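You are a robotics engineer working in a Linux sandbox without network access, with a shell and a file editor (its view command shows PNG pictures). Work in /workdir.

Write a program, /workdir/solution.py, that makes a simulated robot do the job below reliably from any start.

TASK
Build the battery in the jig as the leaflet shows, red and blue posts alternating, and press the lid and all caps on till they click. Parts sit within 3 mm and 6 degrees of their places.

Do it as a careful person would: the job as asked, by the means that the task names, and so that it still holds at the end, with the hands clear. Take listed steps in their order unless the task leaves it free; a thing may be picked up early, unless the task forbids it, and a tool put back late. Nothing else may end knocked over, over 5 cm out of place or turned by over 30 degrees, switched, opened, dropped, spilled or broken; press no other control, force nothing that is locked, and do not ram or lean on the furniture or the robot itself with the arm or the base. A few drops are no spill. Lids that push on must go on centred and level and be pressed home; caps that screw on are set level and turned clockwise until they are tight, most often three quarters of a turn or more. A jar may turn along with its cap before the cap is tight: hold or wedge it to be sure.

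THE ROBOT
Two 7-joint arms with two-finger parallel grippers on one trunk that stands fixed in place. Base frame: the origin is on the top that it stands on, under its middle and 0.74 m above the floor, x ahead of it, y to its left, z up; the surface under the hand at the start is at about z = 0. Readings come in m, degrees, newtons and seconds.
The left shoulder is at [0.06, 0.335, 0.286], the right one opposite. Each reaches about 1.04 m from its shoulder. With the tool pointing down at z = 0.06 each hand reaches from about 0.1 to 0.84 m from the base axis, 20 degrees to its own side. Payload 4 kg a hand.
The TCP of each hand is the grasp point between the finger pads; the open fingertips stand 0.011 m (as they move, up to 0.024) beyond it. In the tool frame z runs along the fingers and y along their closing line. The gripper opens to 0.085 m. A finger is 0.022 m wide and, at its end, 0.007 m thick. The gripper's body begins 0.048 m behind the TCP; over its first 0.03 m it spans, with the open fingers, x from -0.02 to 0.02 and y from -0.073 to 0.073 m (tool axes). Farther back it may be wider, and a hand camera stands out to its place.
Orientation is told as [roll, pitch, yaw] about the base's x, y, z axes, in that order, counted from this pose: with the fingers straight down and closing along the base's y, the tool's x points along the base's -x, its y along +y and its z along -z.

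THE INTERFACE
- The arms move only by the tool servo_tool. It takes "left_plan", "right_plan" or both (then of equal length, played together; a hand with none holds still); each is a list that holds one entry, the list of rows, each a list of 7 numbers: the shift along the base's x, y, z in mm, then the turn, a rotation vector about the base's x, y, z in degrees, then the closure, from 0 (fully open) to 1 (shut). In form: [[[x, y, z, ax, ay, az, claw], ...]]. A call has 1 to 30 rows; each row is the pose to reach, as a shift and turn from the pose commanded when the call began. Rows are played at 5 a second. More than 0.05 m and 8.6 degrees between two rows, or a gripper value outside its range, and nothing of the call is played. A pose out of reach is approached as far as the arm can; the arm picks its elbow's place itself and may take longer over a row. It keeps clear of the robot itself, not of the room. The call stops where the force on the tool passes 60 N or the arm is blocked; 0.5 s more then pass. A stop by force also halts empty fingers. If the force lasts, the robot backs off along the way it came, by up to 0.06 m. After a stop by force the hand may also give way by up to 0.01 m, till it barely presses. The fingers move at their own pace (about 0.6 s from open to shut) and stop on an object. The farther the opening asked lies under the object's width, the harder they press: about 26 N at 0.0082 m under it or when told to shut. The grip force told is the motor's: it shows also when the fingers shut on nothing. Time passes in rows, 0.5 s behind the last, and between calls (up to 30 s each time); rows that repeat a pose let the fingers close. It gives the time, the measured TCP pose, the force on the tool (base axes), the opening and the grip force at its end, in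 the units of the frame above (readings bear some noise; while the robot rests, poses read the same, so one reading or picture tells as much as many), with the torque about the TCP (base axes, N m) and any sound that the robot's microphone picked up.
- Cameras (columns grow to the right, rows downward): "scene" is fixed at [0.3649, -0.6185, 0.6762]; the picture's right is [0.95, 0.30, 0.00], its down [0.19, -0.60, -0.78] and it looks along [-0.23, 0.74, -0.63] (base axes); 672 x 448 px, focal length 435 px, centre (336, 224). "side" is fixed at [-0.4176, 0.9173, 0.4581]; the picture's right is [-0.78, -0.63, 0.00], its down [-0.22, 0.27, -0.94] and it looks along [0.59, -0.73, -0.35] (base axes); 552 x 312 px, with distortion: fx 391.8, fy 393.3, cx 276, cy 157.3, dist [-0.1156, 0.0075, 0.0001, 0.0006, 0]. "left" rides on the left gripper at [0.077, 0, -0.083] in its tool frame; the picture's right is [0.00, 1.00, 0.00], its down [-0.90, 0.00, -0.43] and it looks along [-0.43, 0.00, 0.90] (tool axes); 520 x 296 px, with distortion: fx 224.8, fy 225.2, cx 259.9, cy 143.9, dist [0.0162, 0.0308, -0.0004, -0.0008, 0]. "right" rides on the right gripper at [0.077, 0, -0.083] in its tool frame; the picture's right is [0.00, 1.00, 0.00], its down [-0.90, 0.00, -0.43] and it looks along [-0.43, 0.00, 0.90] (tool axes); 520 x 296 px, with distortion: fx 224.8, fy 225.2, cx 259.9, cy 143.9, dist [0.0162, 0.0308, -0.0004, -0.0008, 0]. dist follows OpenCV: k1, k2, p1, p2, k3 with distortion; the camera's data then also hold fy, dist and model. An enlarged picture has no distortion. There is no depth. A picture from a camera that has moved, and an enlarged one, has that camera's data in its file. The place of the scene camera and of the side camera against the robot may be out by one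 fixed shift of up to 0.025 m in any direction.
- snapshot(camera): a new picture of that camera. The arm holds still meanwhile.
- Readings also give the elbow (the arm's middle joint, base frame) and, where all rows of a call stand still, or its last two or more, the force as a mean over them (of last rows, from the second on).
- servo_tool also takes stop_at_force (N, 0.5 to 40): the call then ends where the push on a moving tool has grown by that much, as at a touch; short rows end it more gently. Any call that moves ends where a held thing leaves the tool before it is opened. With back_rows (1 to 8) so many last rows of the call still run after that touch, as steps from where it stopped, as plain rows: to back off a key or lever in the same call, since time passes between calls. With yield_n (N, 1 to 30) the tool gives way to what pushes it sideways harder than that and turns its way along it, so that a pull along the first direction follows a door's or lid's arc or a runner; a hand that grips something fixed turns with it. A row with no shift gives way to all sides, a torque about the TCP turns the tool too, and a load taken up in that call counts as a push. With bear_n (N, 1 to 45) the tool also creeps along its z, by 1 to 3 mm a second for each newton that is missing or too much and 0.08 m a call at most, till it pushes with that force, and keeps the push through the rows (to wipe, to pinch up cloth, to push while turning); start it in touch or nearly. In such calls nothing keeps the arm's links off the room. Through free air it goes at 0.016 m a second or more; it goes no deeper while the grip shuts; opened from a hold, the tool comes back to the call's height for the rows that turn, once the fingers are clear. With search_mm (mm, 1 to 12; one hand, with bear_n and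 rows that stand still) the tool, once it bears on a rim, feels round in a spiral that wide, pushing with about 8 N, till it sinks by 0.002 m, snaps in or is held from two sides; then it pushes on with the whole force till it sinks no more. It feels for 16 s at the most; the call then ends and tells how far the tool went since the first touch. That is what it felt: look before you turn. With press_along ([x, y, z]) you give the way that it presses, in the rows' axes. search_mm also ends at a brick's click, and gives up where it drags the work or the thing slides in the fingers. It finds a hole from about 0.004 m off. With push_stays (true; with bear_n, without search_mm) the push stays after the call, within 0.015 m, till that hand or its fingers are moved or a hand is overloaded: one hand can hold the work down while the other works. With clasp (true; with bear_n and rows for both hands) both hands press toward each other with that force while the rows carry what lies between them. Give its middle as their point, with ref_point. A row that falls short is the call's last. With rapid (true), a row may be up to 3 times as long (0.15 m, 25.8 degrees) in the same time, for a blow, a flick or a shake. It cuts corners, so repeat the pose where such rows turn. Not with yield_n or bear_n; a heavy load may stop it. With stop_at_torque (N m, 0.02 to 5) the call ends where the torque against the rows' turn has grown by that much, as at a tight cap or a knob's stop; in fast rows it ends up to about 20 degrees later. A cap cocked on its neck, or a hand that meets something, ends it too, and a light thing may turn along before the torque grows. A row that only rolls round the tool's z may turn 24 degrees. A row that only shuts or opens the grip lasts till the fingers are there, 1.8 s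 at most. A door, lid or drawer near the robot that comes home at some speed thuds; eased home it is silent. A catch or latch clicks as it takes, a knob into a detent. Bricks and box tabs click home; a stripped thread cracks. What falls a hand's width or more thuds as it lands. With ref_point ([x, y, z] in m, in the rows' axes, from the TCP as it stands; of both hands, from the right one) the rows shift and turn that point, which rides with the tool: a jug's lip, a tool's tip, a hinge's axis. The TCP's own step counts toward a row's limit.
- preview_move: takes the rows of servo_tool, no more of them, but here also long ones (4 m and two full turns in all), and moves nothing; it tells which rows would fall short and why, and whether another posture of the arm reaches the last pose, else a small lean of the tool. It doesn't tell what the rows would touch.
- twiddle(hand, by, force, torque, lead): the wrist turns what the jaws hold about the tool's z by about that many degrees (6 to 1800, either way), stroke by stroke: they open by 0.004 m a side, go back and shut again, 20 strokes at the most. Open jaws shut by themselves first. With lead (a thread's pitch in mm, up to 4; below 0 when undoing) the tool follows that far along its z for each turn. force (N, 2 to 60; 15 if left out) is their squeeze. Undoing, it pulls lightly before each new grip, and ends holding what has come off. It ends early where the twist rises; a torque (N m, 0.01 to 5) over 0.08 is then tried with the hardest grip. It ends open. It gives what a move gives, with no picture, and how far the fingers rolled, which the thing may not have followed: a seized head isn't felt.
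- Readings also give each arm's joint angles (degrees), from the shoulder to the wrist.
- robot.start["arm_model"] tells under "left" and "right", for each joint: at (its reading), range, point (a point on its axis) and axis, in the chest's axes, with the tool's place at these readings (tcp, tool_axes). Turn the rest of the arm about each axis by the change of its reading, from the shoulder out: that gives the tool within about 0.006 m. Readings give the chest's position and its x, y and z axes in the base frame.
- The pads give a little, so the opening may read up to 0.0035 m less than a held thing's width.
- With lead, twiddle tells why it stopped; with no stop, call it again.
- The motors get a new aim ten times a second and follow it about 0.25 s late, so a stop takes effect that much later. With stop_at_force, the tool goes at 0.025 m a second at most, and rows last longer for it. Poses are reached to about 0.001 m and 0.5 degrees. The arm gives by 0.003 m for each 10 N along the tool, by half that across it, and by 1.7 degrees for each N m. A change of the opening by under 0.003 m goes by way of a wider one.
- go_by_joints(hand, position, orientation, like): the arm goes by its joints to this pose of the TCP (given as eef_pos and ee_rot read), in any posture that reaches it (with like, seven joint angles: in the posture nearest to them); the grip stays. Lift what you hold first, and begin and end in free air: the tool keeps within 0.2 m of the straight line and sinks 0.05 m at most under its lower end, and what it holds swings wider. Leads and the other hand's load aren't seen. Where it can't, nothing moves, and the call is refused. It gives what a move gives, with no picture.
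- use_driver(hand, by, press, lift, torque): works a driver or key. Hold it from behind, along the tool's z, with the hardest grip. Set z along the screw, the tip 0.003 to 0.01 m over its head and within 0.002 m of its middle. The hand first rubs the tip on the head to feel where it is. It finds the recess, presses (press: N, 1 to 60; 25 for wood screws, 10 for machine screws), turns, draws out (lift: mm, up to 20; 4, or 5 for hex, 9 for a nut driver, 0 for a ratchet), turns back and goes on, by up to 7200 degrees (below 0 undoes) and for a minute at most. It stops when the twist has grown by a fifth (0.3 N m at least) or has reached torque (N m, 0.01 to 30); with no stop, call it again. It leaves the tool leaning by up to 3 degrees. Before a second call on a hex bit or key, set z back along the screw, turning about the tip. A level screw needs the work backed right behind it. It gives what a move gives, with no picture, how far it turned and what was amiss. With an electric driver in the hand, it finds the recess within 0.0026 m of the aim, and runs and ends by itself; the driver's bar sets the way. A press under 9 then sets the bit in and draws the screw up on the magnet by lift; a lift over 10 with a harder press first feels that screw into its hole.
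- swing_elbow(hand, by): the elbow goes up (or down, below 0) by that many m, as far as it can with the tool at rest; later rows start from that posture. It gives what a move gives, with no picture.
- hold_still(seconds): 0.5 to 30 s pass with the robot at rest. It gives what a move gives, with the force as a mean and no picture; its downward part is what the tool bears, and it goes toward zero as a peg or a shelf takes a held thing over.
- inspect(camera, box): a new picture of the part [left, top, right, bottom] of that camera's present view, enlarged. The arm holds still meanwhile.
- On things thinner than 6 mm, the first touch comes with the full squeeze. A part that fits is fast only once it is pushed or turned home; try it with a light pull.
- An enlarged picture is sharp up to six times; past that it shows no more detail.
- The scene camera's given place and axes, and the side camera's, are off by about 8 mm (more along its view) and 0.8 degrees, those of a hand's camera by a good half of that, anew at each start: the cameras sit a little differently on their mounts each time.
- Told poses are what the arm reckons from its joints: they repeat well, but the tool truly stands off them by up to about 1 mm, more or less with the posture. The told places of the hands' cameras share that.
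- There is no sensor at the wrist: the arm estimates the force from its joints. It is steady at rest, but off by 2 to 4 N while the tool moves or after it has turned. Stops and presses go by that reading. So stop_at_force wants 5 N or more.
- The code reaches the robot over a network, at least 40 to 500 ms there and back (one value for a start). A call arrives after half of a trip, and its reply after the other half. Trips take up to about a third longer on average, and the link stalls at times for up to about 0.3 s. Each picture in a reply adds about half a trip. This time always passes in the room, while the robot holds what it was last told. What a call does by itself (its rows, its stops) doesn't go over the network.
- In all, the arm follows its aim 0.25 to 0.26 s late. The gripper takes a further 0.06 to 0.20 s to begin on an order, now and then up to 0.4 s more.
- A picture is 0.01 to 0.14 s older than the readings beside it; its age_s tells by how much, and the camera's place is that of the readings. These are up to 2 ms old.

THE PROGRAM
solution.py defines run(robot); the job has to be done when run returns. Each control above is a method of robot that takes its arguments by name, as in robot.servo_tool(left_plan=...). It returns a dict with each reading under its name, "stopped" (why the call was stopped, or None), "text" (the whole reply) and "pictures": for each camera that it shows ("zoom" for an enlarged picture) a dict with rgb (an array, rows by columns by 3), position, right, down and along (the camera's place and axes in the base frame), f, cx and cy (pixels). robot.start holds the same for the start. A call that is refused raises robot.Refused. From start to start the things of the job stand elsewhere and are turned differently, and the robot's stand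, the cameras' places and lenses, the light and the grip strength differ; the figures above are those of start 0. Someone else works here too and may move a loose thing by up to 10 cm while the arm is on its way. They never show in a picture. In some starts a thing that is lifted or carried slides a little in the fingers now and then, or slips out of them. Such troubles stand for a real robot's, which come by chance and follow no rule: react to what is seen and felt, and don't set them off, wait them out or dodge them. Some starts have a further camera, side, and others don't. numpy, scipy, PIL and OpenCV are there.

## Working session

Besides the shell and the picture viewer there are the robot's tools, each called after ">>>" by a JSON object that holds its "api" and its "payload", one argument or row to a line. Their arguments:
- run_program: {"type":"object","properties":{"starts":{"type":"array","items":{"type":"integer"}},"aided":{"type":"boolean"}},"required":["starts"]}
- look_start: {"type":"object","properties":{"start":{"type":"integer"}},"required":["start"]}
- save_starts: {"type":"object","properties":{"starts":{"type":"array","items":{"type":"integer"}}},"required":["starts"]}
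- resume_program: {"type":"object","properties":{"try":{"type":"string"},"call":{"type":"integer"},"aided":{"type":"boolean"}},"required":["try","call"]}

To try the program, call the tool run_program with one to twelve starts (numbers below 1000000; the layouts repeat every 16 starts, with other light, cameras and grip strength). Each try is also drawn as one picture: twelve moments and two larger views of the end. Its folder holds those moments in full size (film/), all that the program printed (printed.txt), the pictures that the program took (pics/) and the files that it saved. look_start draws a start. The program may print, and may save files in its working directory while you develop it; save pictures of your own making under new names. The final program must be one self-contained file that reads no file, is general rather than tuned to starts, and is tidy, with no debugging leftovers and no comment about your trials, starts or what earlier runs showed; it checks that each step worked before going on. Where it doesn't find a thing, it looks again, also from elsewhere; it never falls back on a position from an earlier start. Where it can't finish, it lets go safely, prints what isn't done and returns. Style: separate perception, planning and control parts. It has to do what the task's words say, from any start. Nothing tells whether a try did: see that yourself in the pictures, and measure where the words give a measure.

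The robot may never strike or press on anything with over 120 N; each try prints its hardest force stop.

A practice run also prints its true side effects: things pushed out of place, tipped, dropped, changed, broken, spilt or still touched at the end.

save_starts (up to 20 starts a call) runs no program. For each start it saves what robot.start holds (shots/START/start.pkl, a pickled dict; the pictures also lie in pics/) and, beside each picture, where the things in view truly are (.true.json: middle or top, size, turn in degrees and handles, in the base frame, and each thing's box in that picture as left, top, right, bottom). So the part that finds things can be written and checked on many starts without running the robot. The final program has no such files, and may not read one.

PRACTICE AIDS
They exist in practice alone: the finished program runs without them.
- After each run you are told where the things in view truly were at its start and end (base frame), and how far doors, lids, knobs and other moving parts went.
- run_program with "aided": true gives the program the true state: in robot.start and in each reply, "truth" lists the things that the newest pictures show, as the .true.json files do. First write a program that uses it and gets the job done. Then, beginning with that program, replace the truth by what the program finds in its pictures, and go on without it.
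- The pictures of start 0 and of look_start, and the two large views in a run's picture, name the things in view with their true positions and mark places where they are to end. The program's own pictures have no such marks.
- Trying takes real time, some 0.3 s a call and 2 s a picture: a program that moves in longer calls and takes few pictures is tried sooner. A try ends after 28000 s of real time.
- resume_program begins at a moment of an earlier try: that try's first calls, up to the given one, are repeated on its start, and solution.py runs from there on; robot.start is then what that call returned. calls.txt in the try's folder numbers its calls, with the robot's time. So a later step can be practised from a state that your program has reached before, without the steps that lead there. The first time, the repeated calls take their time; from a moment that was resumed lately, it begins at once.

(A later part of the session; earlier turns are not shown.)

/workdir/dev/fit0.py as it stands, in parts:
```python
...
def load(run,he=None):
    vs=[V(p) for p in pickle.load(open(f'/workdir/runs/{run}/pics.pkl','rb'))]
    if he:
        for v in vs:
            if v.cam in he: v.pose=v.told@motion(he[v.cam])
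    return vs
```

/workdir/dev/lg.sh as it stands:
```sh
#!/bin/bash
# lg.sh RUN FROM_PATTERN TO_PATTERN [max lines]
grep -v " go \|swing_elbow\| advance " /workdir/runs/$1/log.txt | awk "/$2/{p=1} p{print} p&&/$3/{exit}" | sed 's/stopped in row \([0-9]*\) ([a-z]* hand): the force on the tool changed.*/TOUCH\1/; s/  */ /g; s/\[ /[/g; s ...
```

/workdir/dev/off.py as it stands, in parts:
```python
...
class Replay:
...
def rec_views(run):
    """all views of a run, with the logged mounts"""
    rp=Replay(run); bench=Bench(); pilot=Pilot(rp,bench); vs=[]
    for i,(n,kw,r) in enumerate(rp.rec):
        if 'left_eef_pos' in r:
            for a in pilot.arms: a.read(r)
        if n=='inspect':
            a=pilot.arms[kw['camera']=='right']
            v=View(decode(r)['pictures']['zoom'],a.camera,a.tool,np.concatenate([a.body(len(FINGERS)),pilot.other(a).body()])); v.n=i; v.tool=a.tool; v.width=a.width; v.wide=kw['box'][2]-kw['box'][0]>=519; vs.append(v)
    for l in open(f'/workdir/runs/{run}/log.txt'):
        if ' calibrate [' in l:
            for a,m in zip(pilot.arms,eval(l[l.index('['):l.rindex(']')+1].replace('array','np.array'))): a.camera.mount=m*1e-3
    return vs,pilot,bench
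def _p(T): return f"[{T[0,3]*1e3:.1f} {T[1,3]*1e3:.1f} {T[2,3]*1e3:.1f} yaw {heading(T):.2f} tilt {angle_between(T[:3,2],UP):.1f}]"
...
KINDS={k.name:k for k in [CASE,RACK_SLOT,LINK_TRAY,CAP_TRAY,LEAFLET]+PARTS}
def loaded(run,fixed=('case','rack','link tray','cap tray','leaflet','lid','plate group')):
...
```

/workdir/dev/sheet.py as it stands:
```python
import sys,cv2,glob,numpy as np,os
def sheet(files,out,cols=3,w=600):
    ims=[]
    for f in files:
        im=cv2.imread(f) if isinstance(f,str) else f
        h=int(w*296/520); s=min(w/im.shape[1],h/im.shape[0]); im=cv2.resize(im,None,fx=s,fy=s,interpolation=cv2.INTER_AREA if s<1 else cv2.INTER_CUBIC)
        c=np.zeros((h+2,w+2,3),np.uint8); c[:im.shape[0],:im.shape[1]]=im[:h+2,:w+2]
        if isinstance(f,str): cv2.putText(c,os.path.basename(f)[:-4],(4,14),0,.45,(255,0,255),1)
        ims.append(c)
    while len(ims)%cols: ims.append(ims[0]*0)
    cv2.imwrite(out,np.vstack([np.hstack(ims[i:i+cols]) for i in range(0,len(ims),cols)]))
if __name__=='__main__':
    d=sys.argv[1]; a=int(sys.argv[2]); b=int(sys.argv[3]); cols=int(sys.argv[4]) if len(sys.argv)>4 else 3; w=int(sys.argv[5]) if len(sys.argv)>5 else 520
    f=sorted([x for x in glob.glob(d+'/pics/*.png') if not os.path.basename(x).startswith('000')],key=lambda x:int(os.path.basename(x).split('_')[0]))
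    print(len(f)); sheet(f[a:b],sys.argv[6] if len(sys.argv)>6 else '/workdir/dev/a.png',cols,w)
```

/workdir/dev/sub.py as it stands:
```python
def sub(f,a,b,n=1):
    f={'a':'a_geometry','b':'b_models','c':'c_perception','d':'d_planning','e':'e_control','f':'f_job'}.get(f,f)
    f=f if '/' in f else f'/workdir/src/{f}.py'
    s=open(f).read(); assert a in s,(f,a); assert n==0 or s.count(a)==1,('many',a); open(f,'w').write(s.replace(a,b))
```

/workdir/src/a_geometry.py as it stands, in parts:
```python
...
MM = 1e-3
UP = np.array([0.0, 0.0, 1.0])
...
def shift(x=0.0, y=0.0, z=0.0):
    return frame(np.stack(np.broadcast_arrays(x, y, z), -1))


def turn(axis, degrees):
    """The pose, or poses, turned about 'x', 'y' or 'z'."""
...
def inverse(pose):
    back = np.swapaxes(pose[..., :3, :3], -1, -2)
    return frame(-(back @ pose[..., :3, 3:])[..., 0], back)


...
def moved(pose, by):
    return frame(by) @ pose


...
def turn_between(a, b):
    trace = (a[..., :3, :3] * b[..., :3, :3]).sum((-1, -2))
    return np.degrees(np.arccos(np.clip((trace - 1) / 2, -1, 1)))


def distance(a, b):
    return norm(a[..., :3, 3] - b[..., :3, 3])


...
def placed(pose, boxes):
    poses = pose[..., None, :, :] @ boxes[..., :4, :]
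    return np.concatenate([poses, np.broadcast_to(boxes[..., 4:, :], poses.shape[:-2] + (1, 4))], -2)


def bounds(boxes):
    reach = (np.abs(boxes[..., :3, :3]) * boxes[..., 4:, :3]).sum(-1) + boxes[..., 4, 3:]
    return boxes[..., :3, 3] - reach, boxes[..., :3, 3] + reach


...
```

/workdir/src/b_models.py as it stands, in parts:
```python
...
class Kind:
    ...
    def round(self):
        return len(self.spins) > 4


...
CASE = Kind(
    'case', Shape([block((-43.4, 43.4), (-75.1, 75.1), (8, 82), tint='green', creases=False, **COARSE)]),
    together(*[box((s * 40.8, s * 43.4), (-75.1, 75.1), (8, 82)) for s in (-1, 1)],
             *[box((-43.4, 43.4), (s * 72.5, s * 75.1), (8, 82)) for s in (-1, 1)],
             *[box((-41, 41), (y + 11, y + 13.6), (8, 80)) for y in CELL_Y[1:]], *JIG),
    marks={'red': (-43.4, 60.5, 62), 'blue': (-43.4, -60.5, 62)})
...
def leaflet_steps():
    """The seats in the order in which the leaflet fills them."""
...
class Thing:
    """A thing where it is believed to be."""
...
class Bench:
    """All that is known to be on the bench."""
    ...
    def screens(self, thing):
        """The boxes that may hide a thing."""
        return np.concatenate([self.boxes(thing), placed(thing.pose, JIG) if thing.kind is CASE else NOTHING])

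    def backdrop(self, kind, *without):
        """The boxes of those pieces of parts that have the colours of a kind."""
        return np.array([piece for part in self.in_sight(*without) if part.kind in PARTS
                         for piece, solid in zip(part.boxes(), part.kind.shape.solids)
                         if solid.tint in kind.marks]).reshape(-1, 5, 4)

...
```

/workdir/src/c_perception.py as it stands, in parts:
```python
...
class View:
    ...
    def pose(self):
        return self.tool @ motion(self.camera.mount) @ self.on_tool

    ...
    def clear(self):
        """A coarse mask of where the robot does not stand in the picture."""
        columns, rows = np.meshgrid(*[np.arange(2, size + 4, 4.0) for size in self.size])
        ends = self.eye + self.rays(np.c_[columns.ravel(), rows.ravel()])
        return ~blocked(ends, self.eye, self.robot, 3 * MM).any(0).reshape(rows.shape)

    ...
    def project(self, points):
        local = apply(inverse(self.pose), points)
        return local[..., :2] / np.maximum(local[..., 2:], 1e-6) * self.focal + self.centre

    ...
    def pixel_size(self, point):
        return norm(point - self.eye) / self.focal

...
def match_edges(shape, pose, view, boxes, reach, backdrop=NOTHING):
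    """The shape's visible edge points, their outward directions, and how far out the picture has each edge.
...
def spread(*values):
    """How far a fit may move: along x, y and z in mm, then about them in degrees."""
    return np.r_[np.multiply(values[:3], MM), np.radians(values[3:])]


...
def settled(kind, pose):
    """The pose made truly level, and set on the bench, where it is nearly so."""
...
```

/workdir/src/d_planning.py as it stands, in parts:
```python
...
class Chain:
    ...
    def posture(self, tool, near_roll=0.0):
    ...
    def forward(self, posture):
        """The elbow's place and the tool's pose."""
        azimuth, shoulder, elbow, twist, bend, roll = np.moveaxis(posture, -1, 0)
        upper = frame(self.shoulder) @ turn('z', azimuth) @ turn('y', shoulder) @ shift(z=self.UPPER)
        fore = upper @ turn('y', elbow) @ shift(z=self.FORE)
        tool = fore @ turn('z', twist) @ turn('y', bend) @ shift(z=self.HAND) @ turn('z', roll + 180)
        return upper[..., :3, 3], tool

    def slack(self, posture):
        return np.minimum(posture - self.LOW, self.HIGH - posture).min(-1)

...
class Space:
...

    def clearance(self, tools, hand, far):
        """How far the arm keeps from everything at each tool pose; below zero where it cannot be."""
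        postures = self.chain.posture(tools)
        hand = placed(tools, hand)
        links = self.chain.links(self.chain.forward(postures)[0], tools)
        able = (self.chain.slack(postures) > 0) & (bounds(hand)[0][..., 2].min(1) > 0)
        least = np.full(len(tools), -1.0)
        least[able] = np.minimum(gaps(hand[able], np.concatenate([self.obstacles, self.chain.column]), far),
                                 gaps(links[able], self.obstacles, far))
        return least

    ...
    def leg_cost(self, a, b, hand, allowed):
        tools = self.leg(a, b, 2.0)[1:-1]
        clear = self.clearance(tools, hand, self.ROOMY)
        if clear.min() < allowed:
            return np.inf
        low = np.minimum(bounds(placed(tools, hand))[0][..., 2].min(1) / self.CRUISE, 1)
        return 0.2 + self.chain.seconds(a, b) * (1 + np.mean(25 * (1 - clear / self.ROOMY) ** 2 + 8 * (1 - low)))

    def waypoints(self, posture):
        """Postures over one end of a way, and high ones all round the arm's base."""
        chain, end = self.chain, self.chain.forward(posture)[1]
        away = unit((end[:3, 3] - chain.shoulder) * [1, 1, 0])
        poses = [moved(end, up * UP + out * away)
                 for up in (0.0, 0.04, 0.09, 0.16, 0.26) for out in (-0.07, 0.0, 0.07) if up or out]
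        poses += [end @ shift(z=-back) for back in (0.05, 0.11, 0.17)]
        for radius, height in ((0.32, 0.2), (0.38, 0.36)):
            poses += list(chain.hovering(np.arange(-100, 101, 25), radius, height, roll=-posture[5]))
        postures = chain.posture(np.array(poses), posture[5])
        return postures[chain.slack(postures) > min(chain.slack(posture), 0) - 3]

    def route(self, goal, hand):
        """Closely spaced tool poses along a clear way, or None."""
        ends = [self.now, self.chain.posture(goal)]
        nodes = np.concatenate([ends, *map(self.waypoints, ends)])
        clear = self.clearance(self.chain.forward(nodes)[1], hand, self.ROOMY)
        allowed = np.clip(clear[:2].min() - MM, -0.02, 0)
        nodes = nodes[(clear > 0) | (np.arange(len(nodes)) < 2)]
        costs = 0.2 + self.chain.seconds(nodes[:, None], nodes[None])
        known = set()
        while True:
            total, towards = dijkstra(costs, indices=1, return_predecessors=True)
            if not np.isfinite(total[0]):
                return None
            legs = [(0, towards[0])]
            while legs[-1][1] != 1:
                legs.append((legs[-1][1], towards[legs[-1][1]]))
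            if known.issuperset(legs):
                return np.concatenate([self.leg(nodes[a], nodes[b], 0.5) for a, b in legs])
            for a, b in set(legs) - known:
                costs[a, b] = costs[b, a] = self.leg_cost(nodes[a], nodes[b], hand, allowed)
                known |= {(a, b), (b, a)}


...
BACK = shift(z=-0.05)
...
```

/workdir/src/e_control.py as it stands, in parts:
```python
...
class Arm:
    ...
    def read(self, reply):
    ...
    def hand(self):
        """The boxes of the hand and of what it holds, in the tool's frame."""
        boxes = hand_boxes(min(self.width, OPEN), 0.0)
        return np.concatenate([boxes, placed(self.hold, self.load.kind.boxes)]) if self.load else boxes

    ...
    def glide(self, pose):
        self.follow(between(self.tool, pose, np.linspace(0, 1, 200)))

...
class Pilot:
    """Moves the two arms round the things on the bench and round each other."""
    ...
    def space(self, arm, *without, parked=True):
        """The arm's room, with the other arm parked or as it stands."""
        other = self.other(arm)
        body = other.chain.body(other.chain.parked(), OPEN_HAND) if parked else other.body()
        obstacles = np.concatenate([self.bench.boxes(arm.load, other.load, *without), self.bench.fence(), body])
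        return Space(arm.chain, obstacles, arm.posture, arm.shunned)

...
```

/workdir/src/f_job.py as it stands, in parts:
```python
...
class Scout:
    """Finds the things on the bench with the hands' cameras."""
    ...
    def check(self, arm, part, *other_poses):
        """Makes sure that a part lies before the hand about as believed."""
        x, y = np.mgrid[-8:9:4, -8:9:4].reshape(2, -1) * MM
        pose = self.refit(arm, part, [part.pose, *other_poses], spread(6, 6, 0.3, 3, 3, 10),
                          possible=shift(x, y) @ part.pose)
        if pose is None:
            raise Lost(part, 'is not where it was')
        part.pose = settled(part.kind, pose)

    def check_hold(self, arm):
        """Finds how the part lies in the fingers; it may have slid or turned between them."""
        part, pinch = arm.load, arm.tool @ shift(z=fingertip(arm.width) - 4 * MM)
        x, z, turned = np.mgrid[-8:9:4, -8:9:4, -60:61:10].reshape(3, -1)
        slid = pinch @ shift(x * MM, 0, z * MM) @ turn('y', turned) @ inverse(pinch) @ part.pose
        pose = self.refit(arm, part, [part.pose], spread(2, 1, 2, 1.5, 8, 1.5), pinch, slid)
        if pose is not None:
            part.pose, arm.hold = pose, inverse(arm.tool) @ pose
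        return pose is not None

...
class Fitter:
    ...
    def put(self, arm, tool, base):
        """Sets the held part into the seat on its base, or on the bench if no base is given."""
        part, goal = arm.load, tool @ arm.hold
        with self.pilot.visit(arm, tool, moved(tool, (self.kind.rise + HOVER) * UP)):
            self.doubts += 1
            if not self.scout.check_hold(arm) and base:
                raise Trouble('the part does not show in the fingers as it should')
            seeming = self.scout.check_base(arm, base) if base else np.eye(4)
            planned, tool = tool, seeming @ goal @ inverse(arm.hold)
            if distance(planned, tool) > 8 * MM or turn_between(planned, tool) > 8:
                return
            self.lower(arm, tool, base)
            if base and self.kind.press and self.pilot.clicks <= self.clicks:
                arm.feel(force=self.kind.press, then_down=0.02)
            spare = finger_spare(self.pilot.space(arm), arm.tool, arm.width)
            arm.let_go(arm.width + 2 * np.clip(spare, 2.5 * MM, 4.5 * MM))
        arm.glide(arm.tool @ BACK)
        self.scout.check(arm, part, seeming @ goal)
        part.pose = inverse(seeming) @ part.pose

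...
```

>>> {"api": "run_program", "payload": {
  "starts": [17,18,21,26]
}}

```text
start 17: the program ran to its end; ended at 768 s after 364 calls; force stops 0; side effects: none; picture: runs/019_start17/film.png
truly, at the start (base frame, m): plate group middle [0.17, 0.41, 0.05], turned -90.0 degrees; plate group middle [0.17, 0.362, 0.05], turned -90.0 degrees; plate group middle [0.17, 0.314, 0.05], turned -90.0 degrees; plate group middle [0.17, 0.266, 0.05], turned -90.0 degrees; plate group middle [0.17, 0.218, 0.05], turned -90.0 degrees; plate group middle [0.17, 0.17, 0.05], turned -90.0 degrees; cell link middle [0.286, -0.135, 0.012], turned -90.0 degrees; cell link middle [0.169, -0.219, 0.005], turned -176.0 degrees; cell link middle [0.479, -0.245, 0.005], turned 63.0 degrees; cell link middle [0.197, -0.311, 0.005], turned 133.0 degrees; cell link middle [0.058, -0.093, 0.005], turned 15.0 degrees; battery lid middle [0.27, -0.335, 0.02], turned -90.0 degrees; vent cap middle [0.163, -0.132, 0.014], turned -86.0 degrees; vent cap middle [0.112, -0.235, 0.011], turned -117.0 degrees; vent cap middle [0.031, -0.463, 0.011], turned 153.0 degrees; vent cap middle [0.197, -0.255, 0.011], turned 175.0 degrees
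truly, at the end (base frame, m): plate group middle [0.2, -0.012, 0.055], turned 90.0 degrees; plate group middle [0.2, -0.062, 0.055], turned 90.0 degrees; plate group middle [0.2, -0.037, 0.055], turned -90.0 degrees; plate group middle [0.2, 0.011, 0.055], turned -90.0 degrees; plate group middle [0.2, 0.06, 0.055], turned -90.0 degrees; cell link middle [0.173, -0.231, 0.005], turned 167.0 degrees; cell link middle [0.222, 0.049, 0.091], turned 90.0 degrees; cell link middle [0.223, -0.049, 0.091], turned 90.0 degrees; cell link middle [0.177, 0.024, 0.091], turned 90.0 degrees; battery lid middle [0.27, -0.335, 0.02], turned -90.0 degrees; vent cap middle [0.031, -0.463, 0.011], turned 153.0 degrees; vent cap middle [0.197, -0.255, 0.011], turned 175.0 degrees; vent cap middle [0.422, -0.196, 0.011], turned 79.0 degrees; vent cap middle [0.38, -0.383, 0.011], turned -28.0 degrees; red terminal cover middle [0.187, -0.476, 0.009], turned -64.0 degrees
plate group in cell 2: the part does not show in the fingers as it should
plate group in cell 2: the part does not show in the fingers as it should
cell link 4-5: a cell link has gone
cell link 4-5: a cell link has slipped out of the fingers
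Stopped: no hand gets at a cell link. Not done: cell link 4-5, lid, vent cap of cell 1, vent cap of cell 2, vent cap of cell 3, vent cap of cell 4, vent cap of cell 5, vent cap of cell 6, red terminal cap, blue terminal cap.

start 18: the program ran to its end; ended at 1420 s after 614 calls; force stops 0; side effects: none; picture: runs/019_start18/film.png
truly, at the start (base frame, m): plate group middle [0.17, 0.56, 0.05], turned -90.0 degrees; plate group middle [0.17, 0.512, 0.05], turned -90.0 degrees; plate group middle [0.17, 0.464, 0.05], turned -90.0 degrees; plate group middle [0.17, 0.416, 0.05], turned -90.0 degrees; plate group middle [0.17, 0.368, 0.05], turned -90.0 degrees; plate group middle [0.17, 0.32, 0.05], turned -90.0 degrees; cell link middle [0.09, 0.103, 0.005], turned 57.0 degrees; cell link middle [0.008, -0.261, 0.005], turned 2.0 degrees; cell link middle [0.223, 0.03, 0.005], turned 164.0 degrees; cell link middle [0.31, -0.283, 0.005], turned -173.0 degrees; cell link middle [0.058, 0.245, 0.005], turned 164.0 degrees; battery lid middle [0.289, -0.154, 0.02], turned -87.0 degrees; vent cap middle [0.201, -0.13, 0.009], turned -89.0 degrees; vent cap middle [0.128, 0.003, 0.017], turned -15.0 degrees; vent cap middle [0.098, 0.046, 0.011], turned -139.0 degrees; vent cap middle [0.313, 0.114, 0.011], turned 100.0 degrees
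truly, at the end (base frame, m): plate group middle [0.199, 0.212, 0.055], turned -90.0 degrees; plate group middle [0.199, 0.163, 0.055], turned -90.0 degrees; plate group middle [0.199, 0.113, 0.055], turned -90.0 degrees; plate group middle [0.199, 0.187, 0.055], turned 90.0 degrees; plate group middle [0.2, 0.138, 0.055], turned 90.0 degrees; plate group middle [0.199, 0.089, 0.055], turned 90.0 degrees; cell link middle [0.221, 0.151, 0.091], turned 90.0 degrees; cell link middle [0.177, 0.126, 0.091], turned 90.0 degrees; cell link middle [0.222, 0.101, 0.091], turned 90.0 degrees; battery lid middle [0.2, 0.151, 0.097], turned -90.0 degrees; vent cap middle [0.206, 0.114, 0.118], turned -89.0 degrees; vent cap middle [0.205, 0.211, 0.118], turned -20.0 degrees; vent cap middle [0.206, 0.187, 0.118], turned 100.0 degrees; vent cap middle [0.206, 0.089, 0.118], turned 72.0 degrees; vent cap middle [0.206, 0.138, 0.118], turned -10.0 degrees; vent cap middle [0.206, 0.162, 0.118], turned -19.0 degrees
The battery is built.

start 21: the program ran to its end; ended at 1132 s after 506 calls; force stops 0; side effects: none; picture: runs/019_start21/film.png
truly, at the start (base frame, m): plate group middle [0.17, 0.31, 0.05], turned -90.0 degrees; plate group middle [0.17, 0.262, 0.05], turned -90.0 degrees; plate group middle [0.17, 0.214, 0.05], turned -90.0 degrees; plate group middle [0.17, 0.166, 0.05], turned -90.0 degrees; plate group middle [0.17, 0.118, 0.05], turned -90.0 degrees; plate group middle [0.17, 0.07, 0.05], turned -90.0 degrees; cell link middle [0.272, -0.439, 0.005], turned 88.0 degrees; cell link middle [0.065, -0.154, 0.005], turned -82.0 degrees; cell link middle [0.037, -0.587, 0.005], turned -106.0 degrees; cell link middle [0.217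, -0.469, 0.005], turned -54.0 degrees; cell link middle [0.225, -0.353, 0.005], turned 59.0 degrees; battery lid middle [0.408, -0.42, 0.02], turned 88.0 degrees; vent cap middle [0.072, -0.019, 0.011], turned 26.0 degrees; vent cap middle [0.33, -0.192, 0.011], turned -107.0 degrees; vent cap middle [0.335, -0.148, 0.011], turned -19.0 degrees; vent cap middle [0.389, -0.277, 0.011], turned 56.0 degrees
truly, at the end (base frame, m): plate group middle [0.2, -0.161, 0.055], turned 90.0 degrees; plate group middle [0.2, -0.112, 0.055], turned 90.0 degrees; plate group middle [0.201, -0.064, 0.055], turned 90.0 degrees; plate group middle [0.201, -0.137, 0.055], turned -90.0 degrees; plate group middle [0.201, -0.088, 0.055], turned -90.0 degrees; plate group middle [0.2, -0.039, 0.055], turned -90.0 degrees; cell link middle [0.222, -0.148, 0.091], turned 90.0 degrees; cell link middle [0.223, -0.1, 0.091], turned -90.0 degrees; cell link middle [0.18, -0.075, 0.091], turned 90.0 degrees; cell link middle [0.178, -0.125, 0.091], turned 89.0 degrees; cell link middle [0.222, -0.051, 0.091], turned 90.0 degrees; battery lid middle [0.2, -0.1, 0.097], turned -90.0 degrees; vent cap middle [0.206, -0.161, 0.118], turned 102.0 degrees; vent cap middle [0.206, -0.087, 0.118], turned -108.0 degrees; vent cap middle [0.206, -0.038, 0.118], turned 110.0 degrees; vent cap middle [0.206, -0.112, 0.118], turned -127.0 degrees
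vent cap of cell 6: the right arm cannot reach that far
blue terminal cap: the right arm finds no way
blue terminal cap: the right arm finds no way
The battery is built.

start 26: the program ran to its end; ended at 880 s after 430 calls; force stops 0; side effects: none; picture: runs/019_start26/film.png
truly, at the start (base frame, m): plate group middle [0.17, 0.21, 0.05], turned -90.0 degrees; plate group middle [0.17, 0.162, 0.05], turned -90.0 degrees; plate group middle [0.17, 0.114, 0.05], turned -90.0 degrees; plate group middle [0.17, 0.066, 0.05], turned -90.0 degrees; plate group middle [0.17, 0.018, 0.05], turned -90.0 degrees; plate group middle [0.17, -0.03, 0.05], turned -90.0 degrees; cell link middle [0.31, -0.273, 0.005], turned -35.0 degrees; cell link middle [0.178, -0.083, 0.01], turned 83.0 degrees; cell link middle [0.241, -0.483, 0.005], turned -132.0 degrees; cell link middle [0.012, -0.63, 0.005], turned -28.0 degrees; cell link middle [0.014, -0.164, 0.005], turned 144.0 degrees; battery lid middle [0.274, -0.669, 0.02], turned 88.0 degrees; vent cap middle [0.095, -0.196, 0.011], turned 13.0 degrees; vent cap middle [0.232, -0.55, 0.011], turned -139.0 degrees; vent cap middle [0.089, -0.267, 0.011], turned 98.0 degrees; vent cap middle [0.322, -0.324, 0.011], turned -34.0 degrees
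truly, at the end (base frame, m): plate group middle [0.2, -0.261, 0.055], turned 90.0 degrees; plate group middle [0.2, -0.213, 0.055], turned 90.0 degrees; plate group middle [0.2, -0.164, 0.055], turned 90.0 degrees; plate group middle [0.2, -0.238, 0.055], turned -90.0 degrees; plate group middle [0.2, -0.188, 0.055], turned -90.0 degrees; plate group middle [0.2, -0.139, 0.055], turned -90.0 degrees; cell link middle [0.223, -0.201, 0.091], turned 90.0 degrees; cell link middle [0.223, -0.249, 0.091], turned 90.0 degrees; cell link middle [0.178, -0.225, 0.091], turned -90.0 degrees; cell link middle [0.178, -0.176, 0.091], turned 90.0 degrees; cell link middle [0.223, -0.152, 0.091], turned -90.0 degrees; battery lid middle [0.201, -0.201, 0.097], turned -90.0 degrees; vent cap middle [0.207, -0.164, 0.118], turned 66.0 degrees; vent cap middle [0.207, -0.213, 0.118], turned -50.0 degrees; vent cap middle [0.261, -0.6, 0.009], turned 1.0 degrees; vent cap middle [0.207, -0.139, 0.118], turned -33.0 degrees
cell link 3-4: a cell link has gone
vent cap of cell 5: the part does not show in the fingers as it should
vent cap of cell 6: the left arm finds no way
vent cap of cell 6: the left arm finds no way
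vent cap of cell 6: the left arm finds no way
vent cap of cell 6: the left arm finds no way
vent cap of cell 6: the left arm finds no way
vent cap of cell 6: the left arm finds no way
vent cap of cell 6: the left arm finds no way
vent cap of cell 6: the left arm finds no way
vent cap of cell 6: the left arm finds no way
vent cap of cell 6: the left arm finds no way
vent cap of cell 6: the left arm finds no way
vent cap of cell 6: the left arm finds no way
vent cap of cell 6: the left arm finds no way
vent cap of cell 6: the left arm finds no way
vent cap of cell 6: the left arm finds no way
vent cap of cell 6: the left arm finds no way
vent cap of cell 6: the left arm finds no way
vent cap of cell 6: the left arm finds no way
vent cap of cell 6: the left arm finds no way
vent cap of cell 6: the left arm finds no way
vent cap of cell 6: the left arm finds no way
vent cap of cell 6: the left arm finds no way
vent cap of cell 6: the left arm finds no way
vent cap of cell 6: the left arm finds no way
vent cap of cell 6: the left arm finds no way
vent cap of cell 6: the left arm finds no way
vent cap of cell 6: the left arm finds no way
vent cap of cell 6: the left arm finds no way
Stopped: the vent cap of cell 6 does not go in. Not done: vent cap of cell 6, red terminal cap, blue terminal cap.
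```

View /workdir/runs/019_start18/film.png

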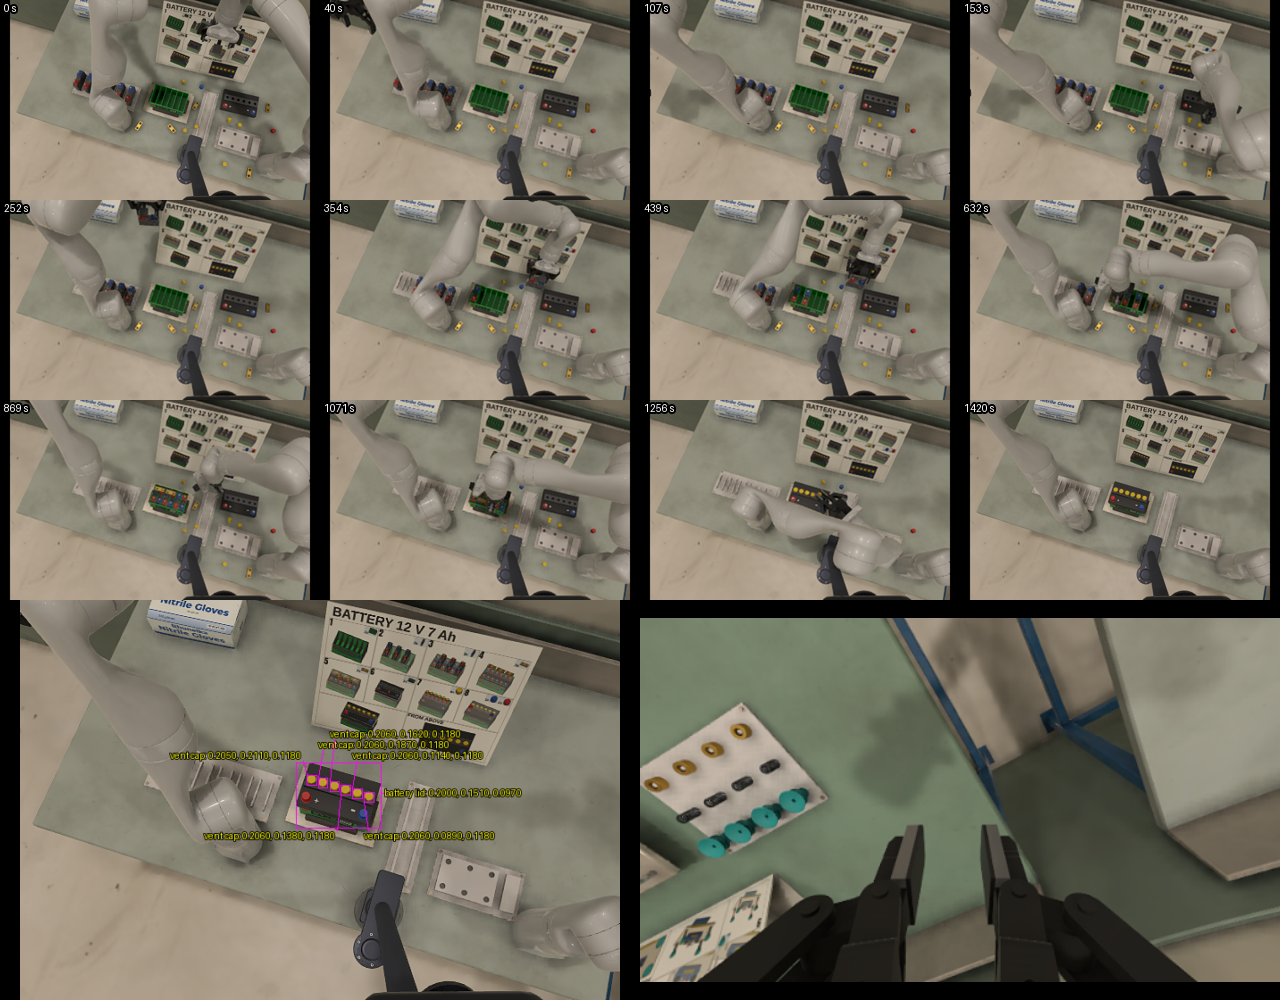

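```bash
cd /workdir; W=175 bash dev/lg.sh 019_start17 "DONE cell link 2-3" "END" 30; echo; W=175 bash dev/lg.sh 019_start17 "DONE plate group in cell 5" "DONE plate group in cell 2" 30 | grep refit; echo;  W=175 bash dev/lg.sh 019_start26 "DONE vent cap of cell 5" "END" 12; grep -A8 "DONE vent cap of cell 5" runs/019_start26/log.txt | grep " go "
```

```text
646s #311 fill DONE cell link 2-3 clicks 0 cpu 7.1
646s #311 take left cell link [169.3 -219.9 5.0 yaw -175.5 tilt 0.0] w 41 lean 15 in tool [-8. 0. 18.7]
656s #313 refit cell link sup 0.96 [169.0 -218.7 4.6 yaw -175.8 tilt 11.4] moved [-0.3 1.2 -0.4] [0.5 -11.4 0.3] 
656s #313 take left cell link [169.0 -218.7 6.6 yaw -175.8 tilt 11.4] w 16 lean 11 in tool [0. 0. 23.3]
666s #317 refit cell link sup 0.82 [170.4 -219.8 6.6 yaw -176.3 tilt 8.7] moved [1.4 -1.1 -0.1] [-3.3 2.7 -0. ] 
671s #319 set_fingers 0.0 -> 0.0 F [0.0, -0.3, 5.0] 
673s #320 set_fingers 18.5 -> 18.8 F [0.5, -0.3, -0.9] 
673s #320 TROUBLE a cell link has gone 
705s #338 find_small yellow [169. -220. 5.] views [333, 335, 338] cell link [169.3 -219.5 2.8 yaw -176.6 tilt 178.4] 0.93 cpu 1.1
705s #338 add cell link [169.3 -219.5 5.0 yaw -176.6 tilt 180.0] 
705s #338 take left cell link [169.3 -219.5 5.0 yaw -176.6 tilt 180.0] w 41 lean 15 in tool [-4. 0. 21.2]
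715s #340 refit cell link sup 0.97 [169.4 -218.8 4.7 yaw -176.8 tilt 170.8] moved [0.1 0.8 -0.3] [1.3 -9.1 0.5] 
715s #340 take left cell link [169.4 -218.8 6.7 yaw -176.8 tilt 170.8] w 16 lean 9 in tool [0. 0. 23.3]
724s #344 refit cell link sup 0.95 [170.2 -219.2 6.6 yaw -176.9 tilt 174.1] moved [0.8 -0.4 -0.1] [-4. 1.6 -0. ] 
730s #346 set_fingers 0.0 -> 15.9 F [0.8, 0.3, 0.3] 
732s #347 put left seat [177.7 -25.1 90.7 yaw -90.0 tilt 180.0] lean 0
734s #348 reply [0.1762, -0.2002, 0.0928] F [-1.1, -0.8, 0.4] w 0.0 stopped in row 4 (left hand): the held thing left the tool; the commanded pose is now the measured one
735s #349 TROUBLE a cell link has slipped out of the fingers 
751s #361 find_small yellow [173. -233. 4.] views [357, 359, 361] cell link [172.0 -231.6 3.7 yaw 167.0 tilt 178.5] 0.92 cpu 1.1
751s #361 add cell link [172.0 -231.6 5.0 yaw 167.0 tilt 180.0] 
768s #364 END cpu 111

320s #169 refit plate group sup 0.84 [170.1 408.7 5.8 yaw 0.0 tilt 0.8] moved [-0.6 1.9 -0.2] [0.3 0.8 -0.5] 
347s #177 refit held plate group sup 0.54 NONE moved [0. 0. 0.] [-0. 0. -0.] 
350s #179 refit held plate group sup 0.55 NONE moved [0. 0. 0.] [-0. -0. -0.] 
359s #181 refit held plate group sup 0.68 [299.9 196.4 99.0 yaw -175.0 tilt 9.2] moved [0.5 12.1 -1.2] [3.4 9.2 -4. ] 
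361s #183 refit held plate group sup 0.82 [301.5 184.0 98.4 yaw -178.4 tilt 1.2] moved [1.3 0.4 -1. ] [0.2 0.4 -1.8] 
371s #188 refit plate group sup 0.86 [301.2 184.1 -1.4 yaw -180.0 tilt 0.3] moved [0.2 0.1 -0.2] [0.1 -0.1 -0.4] 
373s #190 refit plate group sup 0.83 [301.3 183.7 -0.2 yaw -180.0 tilt 0.3] moved [0.3 -0.5 -0.2] [-0.2 -0.2 -0.1] 
386s #195 refit held plate group sup 0.72 [199.0 36.2 107.1 yaw 179.7 tilt 0.5] moved [-0. -0.5 -1.6] [-0.1 0.5 -0. ] 
386s #196 refit case sup 0.82 [200.2 -2.2 -0.0 yaw -0.1 tilt 0.0] moved [0.3 -1.6 -0.7] [-0. 0. 0.1] 
396s #201 refit plate group sup 0.81 [200.4 34.8 10.2 yaw -179.6 tilt 0.3] moved [0.2 0.1 0. ] [-0. -0.2 -0.3] 

830s #413 fill DONE vent cap of cell 5 clicks 6 cpu 2.2
830s #413 take left vent cap [89.5 -266.6 11.0 yaw -113.2 tilt 180.0] w 18 lean 25 in tool [-5.9 0. 21.1]
851s #418 refit vent cap sup 0.88 [89.6 -267.5 11.1 yaw -113.2 tilt 178.6] moved [0.1 -0.9 0.1] [-0.1 1.3 0.1] 
856s #420 set_fingers 0.0 -> 17.6 F [-0.4, 2.3, 1.1] 
858s #421 put left bench [260.0 -597.3 13.0 yaw -0.0 tilt 90.0] lean 66
872s #425 refit held vent cap sup 0.81 [260.0 -596.3 47.5 yaw 0.7 tilt 91.6] moved [-0.3 0.5 0.9] [-1.4 -2.1 0.7] 
877s #427 reply [0.2621, -0.5822, 0.0224] F [-1.9, 0.7, 1.6] w 0.0176 TOUCH11
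877s #427 lower off [0.1 -1.4 -4. ] 
878s #428 set_fingers 26.6 -> 26.5 F [-1.4, -1.0, 2.3] 
880s #430 refit vent cap sup 0.91 [261.7 -598.5 9.1 yaw -0.6 tilt 89.3] moved [1.5 0.3 -0.1] [0.7 0.3 -0.3] 
880s #430 take right vent cap [261.7 -598.5 9.0 yaw -89.4 tilt 90.0] w 18 lean 15 in tool [-12.3 -0. 21.9]
880s #430 TROUBLE the left arm finds no way 
851s #417 go left [76.0 -233.5 72.7 yaw 112.1 tilt 155.0] q [ 83  40 -16 106  63  23  98] cpu 0.8
```

```bash
cd /workdir && cat >> dev/off.py <<'E'
def pickles(run,name):
    out=[]
    with open(f'/workdir/runs/{run}/{name}.pkl','rb') as f:
        while True:
            try: out.append(pickle.load(f))
            except Exception: return out
def state_at(run,n):
    """pilot, bench and seat as they stood at the last checkpoint up to call n"""
    st=[s for s in pickles(run,'states') if s['n']<=n][-1]; rp=Replay(run); b=Bench(); pilot=Pilot(rp,b)
    b.things=[Thing(KINDS[t[0]],*t[1:]) for t in st['things']]
    r=[r for _,_,r in rp.rec[:st['n']+1] if 'left_eef_pos' in r][-1]
    for a,(cam,sh,a.opening,k,a.hold,a.shunned) in zip(pilot.arms,st['arms']):
        vars(a.camera).update(cam); a.load=None if k is None else b.things[k]; a.read(r)
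    return pilot,b,[s for s in leaflet_steps() if s.name==st['seat']][0]
def refits(run):
    V,pilot,_=loaded(run)
    for n,i,held,things,a,k,r in pickles(run,'fits'):
        b=Bench(); b.things=[Thing(KINDS[t[0]],*t[1:]) for t in things]; yield V[n],b,b.things[i],held,a,k,r
def marks(v,b,th,pose,tag=''):
    P,_,m=match_edges(th.kind.shape,pose,v,b.screens(th),.6*MM,b.backdrop(th.kind,th)); im=v.rgb[...,::-1].copy()
    for p,k in zip(v.project(P),m): cv2.circle(im,tuple(np.round(p).astype(int)),1,(255,255,0) if abs(k)<max(.55*MM,1.2*v.pixel_size(th.middle)) else (255,0,255),-1)
    cv2.putText(im,f'{tag} {v.n}',(4,20),0,.6,(255,0,255),2); return im
E
cat > /tmp/a.py <<'E'
exec(open('/workdir/dev/off.py').read())
ims=[]
for v,b,th,held,a,k,r in refits('019_start17'):
    if v.n in (177,179,181,313,317,344): ims.append(marks(v,b,th,th.pose if r is None else r))
sheet(ims,'/workdir/dev/a.png',3,500)
pilot,b,seat=state_at('019_start26',430); arm=pilot.arms[0]; sp=pilot.space(arm,parked=False); h=arm.hand()
print(arm.posture,arm.joints,arm.chain.slack(arm.posture),sp.clearance(arm.tool[None],h,.03),distance(arm.chain.forward(arm.posture)[1],arm.tool))
print(_p(pilot.arms[1].tool))
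W=sp.waypoints(arm.posture); print(np.c_[W,sp.clearance(arm.chain.forward(W)[1],h,.03)*1e3].round()[:16])
E
python3 /tmp/a.py; W=175 bash dev/lg.sh 019_start21 "DONE vent cap of cell 5" "END" 50 | grep -v "refit\|set_fi\|lower\|TOUCH"
```

```text
[ -68.4255   75.8313   60.7308 -129.2778   32.0026  129.3035] [62.3, 77.0, -13.9, 60.4, -126.7, 25.9, 139.4] -9.277793561187849 [-1.] 2.8517081179838697e-16
[290.2 -728.3 349.9 yaw 149.90 tilt 179.9]
[[  -69.    86.    33.  -101.    24.    96.    11.]
 [  -68.    71.    63.  -126.    31.   126. -1000.]
 [  -69.    81.    37.   -97.    24.    93.    30.]
 [  -68.    66.    64.  -121.    29.   120. -1000.]
 [  -69.    76.    39.   -91.    23.    86.    30.]
 [  -67.    52.    83.  -126.    32.   126. -1000.]
 [  -68.    60.    64.  -109.    26.   107.    30.]
 [  -69.    71.    39.   -78.    24.    72.    30.]
 [  -67.    44.    79.  -106.    26.   103.    30.]
 [  -68.    53.    60.   -85.    24.    80.    30.]
 [  -69.    65.    32.   -56.    29.    47.    30.]
 [ -100.    10.   118.     0.    53.   129.   -29.]
 [  -75.    10.   118.     0.    53.   129.    30.]
 [  -50.    10.   118.     0.    53.   129.    30.]
 [  -25.    10.   118.     0.    53.   129.    30.]
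 [    0.    10.   118.     0.    53.   129.    30.]]
836s #396 fill DONE vent cap of cell 5 clicks 6 cpu 1.2
836s #396 take right vent cap [73.2 -18.9 11.0 yaw -104.7 tilt 0.0] w 18 lean 60 in tool [-11.9 -0. 25.5]
861s #403 reply [0.0835, -0.0003, 0.0361] F [0.5, -0.1, 1.1] w 0.0213 right hand out of reach, approached as far as the arm can: row 11 (row 11: the arm would meet the robot's
861s #403 TROUBLE the right arm cannot reach that far 
862s #404 take right vent cap [72.5 -17.7 11.0 yaw -104.7 tilt 0.0] w 18 lean 55 in tool [0.3 0. 25.8]
875s #409 put right bench [300.0 100.1 15.0 yaw -0.0 tilt 0.0] lean 55
902s #418 take left vent cap [299.6 100.2 11.0 yaw 0.0 tilt 0.0] w 18 lean 0 in tool [-0. 0. 25.2]
927s #426 put left seat [206.1 -160.7 116.7 yaw -30.1 tilt 0.0] lean 0
943s #436 fill DONE vent cap of cell 6 clicks 7 cpu 12.9
943s #436 take left red terminal cap [144.4 -279.7 14.6 yaw 45.6 tilt 0.0] w 19 lean 15 in tool [7.6 -0. 23.7]
963s #442 put left seat [170.3 -37.7 114.2 yaw 44.9 tilt 0.0] lean 15
977s #451 fill DONE red terminal cap clicks 8 cpu 4.6
977s #451 take left blue terminal cap [175.1 -226.5 9.5 yaw -90.2 tilt 90.0] w 19 lean 0 in tool [-5.5 0. 20.7]
996s #457 put left bench [300.0 100.1 13.5 yaw 180.0 tilt 90.0] lean 15
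1010s #464 take right blue terminal cap [300.1 99.5 9.5 yaw 90.4 tilt 90.0] w 19 lean 15 in tool [-6.6 -0. 20.3]
```

View /workdir/dev/a.png

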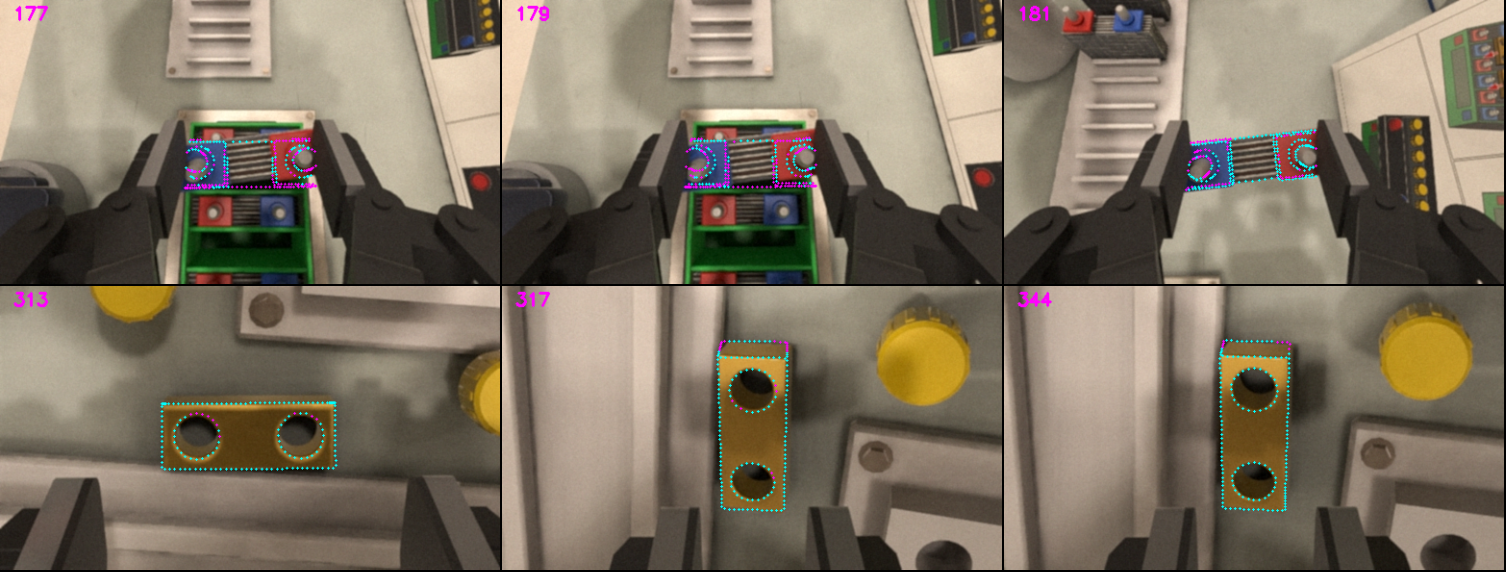

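```bash
cd /workdir && python3 - <<'E'
exec(open('dev/sub.py').read())
sub('d','''    def clearance(self, tools, hand, far):
        """How far the arm keeps from everything at each tool pose; below zero where it cannot be."""
        postures = self.chain.posture(tools)
        hand = placed(tools, hand)
        links = self.chain.links(self.chain.forward(postures)[0], tools)
        able = (self.chain.slack(postures) > 0) & (bounds(hand)[0][..., 2].min(1) > 0)
        least = np.full(len(tools), -1.0)
''','''    def clearance(self, tools, hand, far, slack=0.0):
        """How far the arm keeps from everything at each tool pose; below zero where it cannot be."""
        postures = self.chain.posture(tools)
        hand = placed(tools, hand)
        links = self.chain.links(self.chain.forward(postures)[0], tools)
        least = np.where(self.chain.slack(postures) > slack, bounds(hand)[0][..., 2].min(1), -1.0)
        able = least > 0
''')
sub('d','''        clear = self.clearance(tools, hand, self.ROOMY)
''','''        clear = self.clearance(tools, hand, self.ROOMY, -np.inf)
''')
sub('d','''self.chain.forward(nodes)[1], hand, self.ROOMY)''','''self.chain.forward(nodes)[1], hand, self.ROOMY, -np.inf)''')
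sub('d','''        return postures[chain.slack(postures) > min(chain.slack(posture), 0) - 3]''','''        return postures[chain.slack(postures) > min(chain.slack(posture) - 3, 0)]''')
sub('f','''spread(6, 6, 0.3, 3, 3, 10),
                          possible=shift(x, y) @ part.pose)''','''spread(6, 6, 0.3, 0.3, 0.3, 10),
                          possible=shift(x, y) @ part.pose)''')
sub('f','''        x, z, turned = np.mgrid[-8:9:4, -8:9:4, -60:61:10].reshape(3, -1)
        slid = pinch @ shift(x * MM, 0, z * MM) @ turn('y', turned) @ inverse(pinch) @ part.pose
''','''        x, z, swung, twisted = np.c_[np.mgrid[-8:9:4, -8:9:4, -60:61:10, 0:1].reshape(4, -1),
                                     np.mgrid[-4:5:4, -4:5:4, -10:11:10, -18:19:6].reshape(4, -1)]
        slid = pinch @ shift(x * MM, 0, z * MM) @ turn('y', swung) @ inverse(pinch) @ part.pose @ turn('z', twisted)
''')
sub('f','''        arm.glide(arm.tool @ BACK)
        self.scout.check(arm, part, seeming @ goal)
''','''        part.pose = settled(self.kind, moved(seeming @ goal, (part.pose[2, 3] - goal[2, 3]) * UP))
        arm.glide(arm.tool @ BACK)
        self.scout.check(arm, part, seeming @ goal)
''')
E
cat > dev/t9.py <<'E'
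# redo the recorded checks with the present code; list weak or changed ones
exec(open('/workdir/dev/off.py').read())
_bf=best_fit; last=[]
def best_fit(*a,**k):
    f=_bf(*a,**k); last.append(f); return f
class P:
    def look(s,*a): return s.v
class A: pass
ims=[]; sups={}
for run in sys.argv[1:]:
    for v,b,th,held,a,k,r in refits(run):
        if th.kind is CASE or a[1][0]==3*MM: continue
        p=P(); p.v=v; sc=Scout(p,b); arm=A(); arm.tool=v.tool; arm.width=v.width; arm.load=th; last.clear(); old=th.pose
        try: ok=sc.check_hold(arm) if held else sc.check(arm,th,*a[0][1:]) is None
        except Lost: ok=False
        sups.setdefault((th.kind.name[-8:],held),[]).append(last[0].support)
        if not ok or r is None or last[0].support<.68:
            print(run,v.n,th.kind.name,'held'*held,[round(float(f.support),2) for f in last],'was','NONE' if r is None else 'ok',((th.pose-old)[:3,3]*1e3).round(1),round(turn_between(old,th.pose)))
            ims.append(marks(v,b,th,last[-1].pose,run[9:]))
for k,s in sups.items(): print(k,len(s),np.percentile(s,[0,10,50]).round(2))
if ims: sheet(ims[:12],'/workdir/dev/a.png',3,480)
E
python3 dev/t9.py 019_start17 019_start18 019_start21 019_start26
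```

```text
019_start17 177 plate group held [0.48, 0.78] was NONE [ 0.5 11.7  0. ] 11
019_start17 179 plate group held [0.49, 0.81] was NONE [ 1.7 11.7 -1.4] 11
019_start17 181 plate group held [0.68] was ok [ 0.5 12.1 -1.1] 11
019_start17 210 plate group held [0.67] was ok [ 1.2  0.1 -0. ] 0
019_start18 241 plate group  [0.68] was ok [ 0.1 -0.8 -0.1] 0
019_start18 247 plate group held [0.46, 0.75] was ok [-1.1 23.8  0.8] 18
019_start18 296 plate group held [0.41, 0.76] was ok [ 0.6 24.3  2.6] 18
019_start18 507 vent cap held [0.58, 0.69] was ok [-0.1  0.1 -1.7] 8
019_start18 612 blue terminal cap  [0.66] was ok [-2.   1.9  1.3] 0
019_start26 403 vent cap held [0.58, 0.68] was NONE [0. 0. 0.] 0
('te group', False) 68 [0.68 0.76 0.82]
('te group', True) 39 [0.41 0.64 0.83]
('ell link', False) 49 [0.72 0.81 0.99]
('ell link', True) 25 [0.71 0.84 0.96]
('lid', False) 6 [0.97 0.97 0.97]
('lid', True) 3 [0.97 0.97 0.97]
('vent cap', False) 43 [0.7 0.9 1. ]
('vent cap', True) 21 [0.58 0.74 0.92]
('inal cap', False) 12 [0.66 0.78 0.98]
('inal cap', True) 6 [0.78 0.82 0.94]
```

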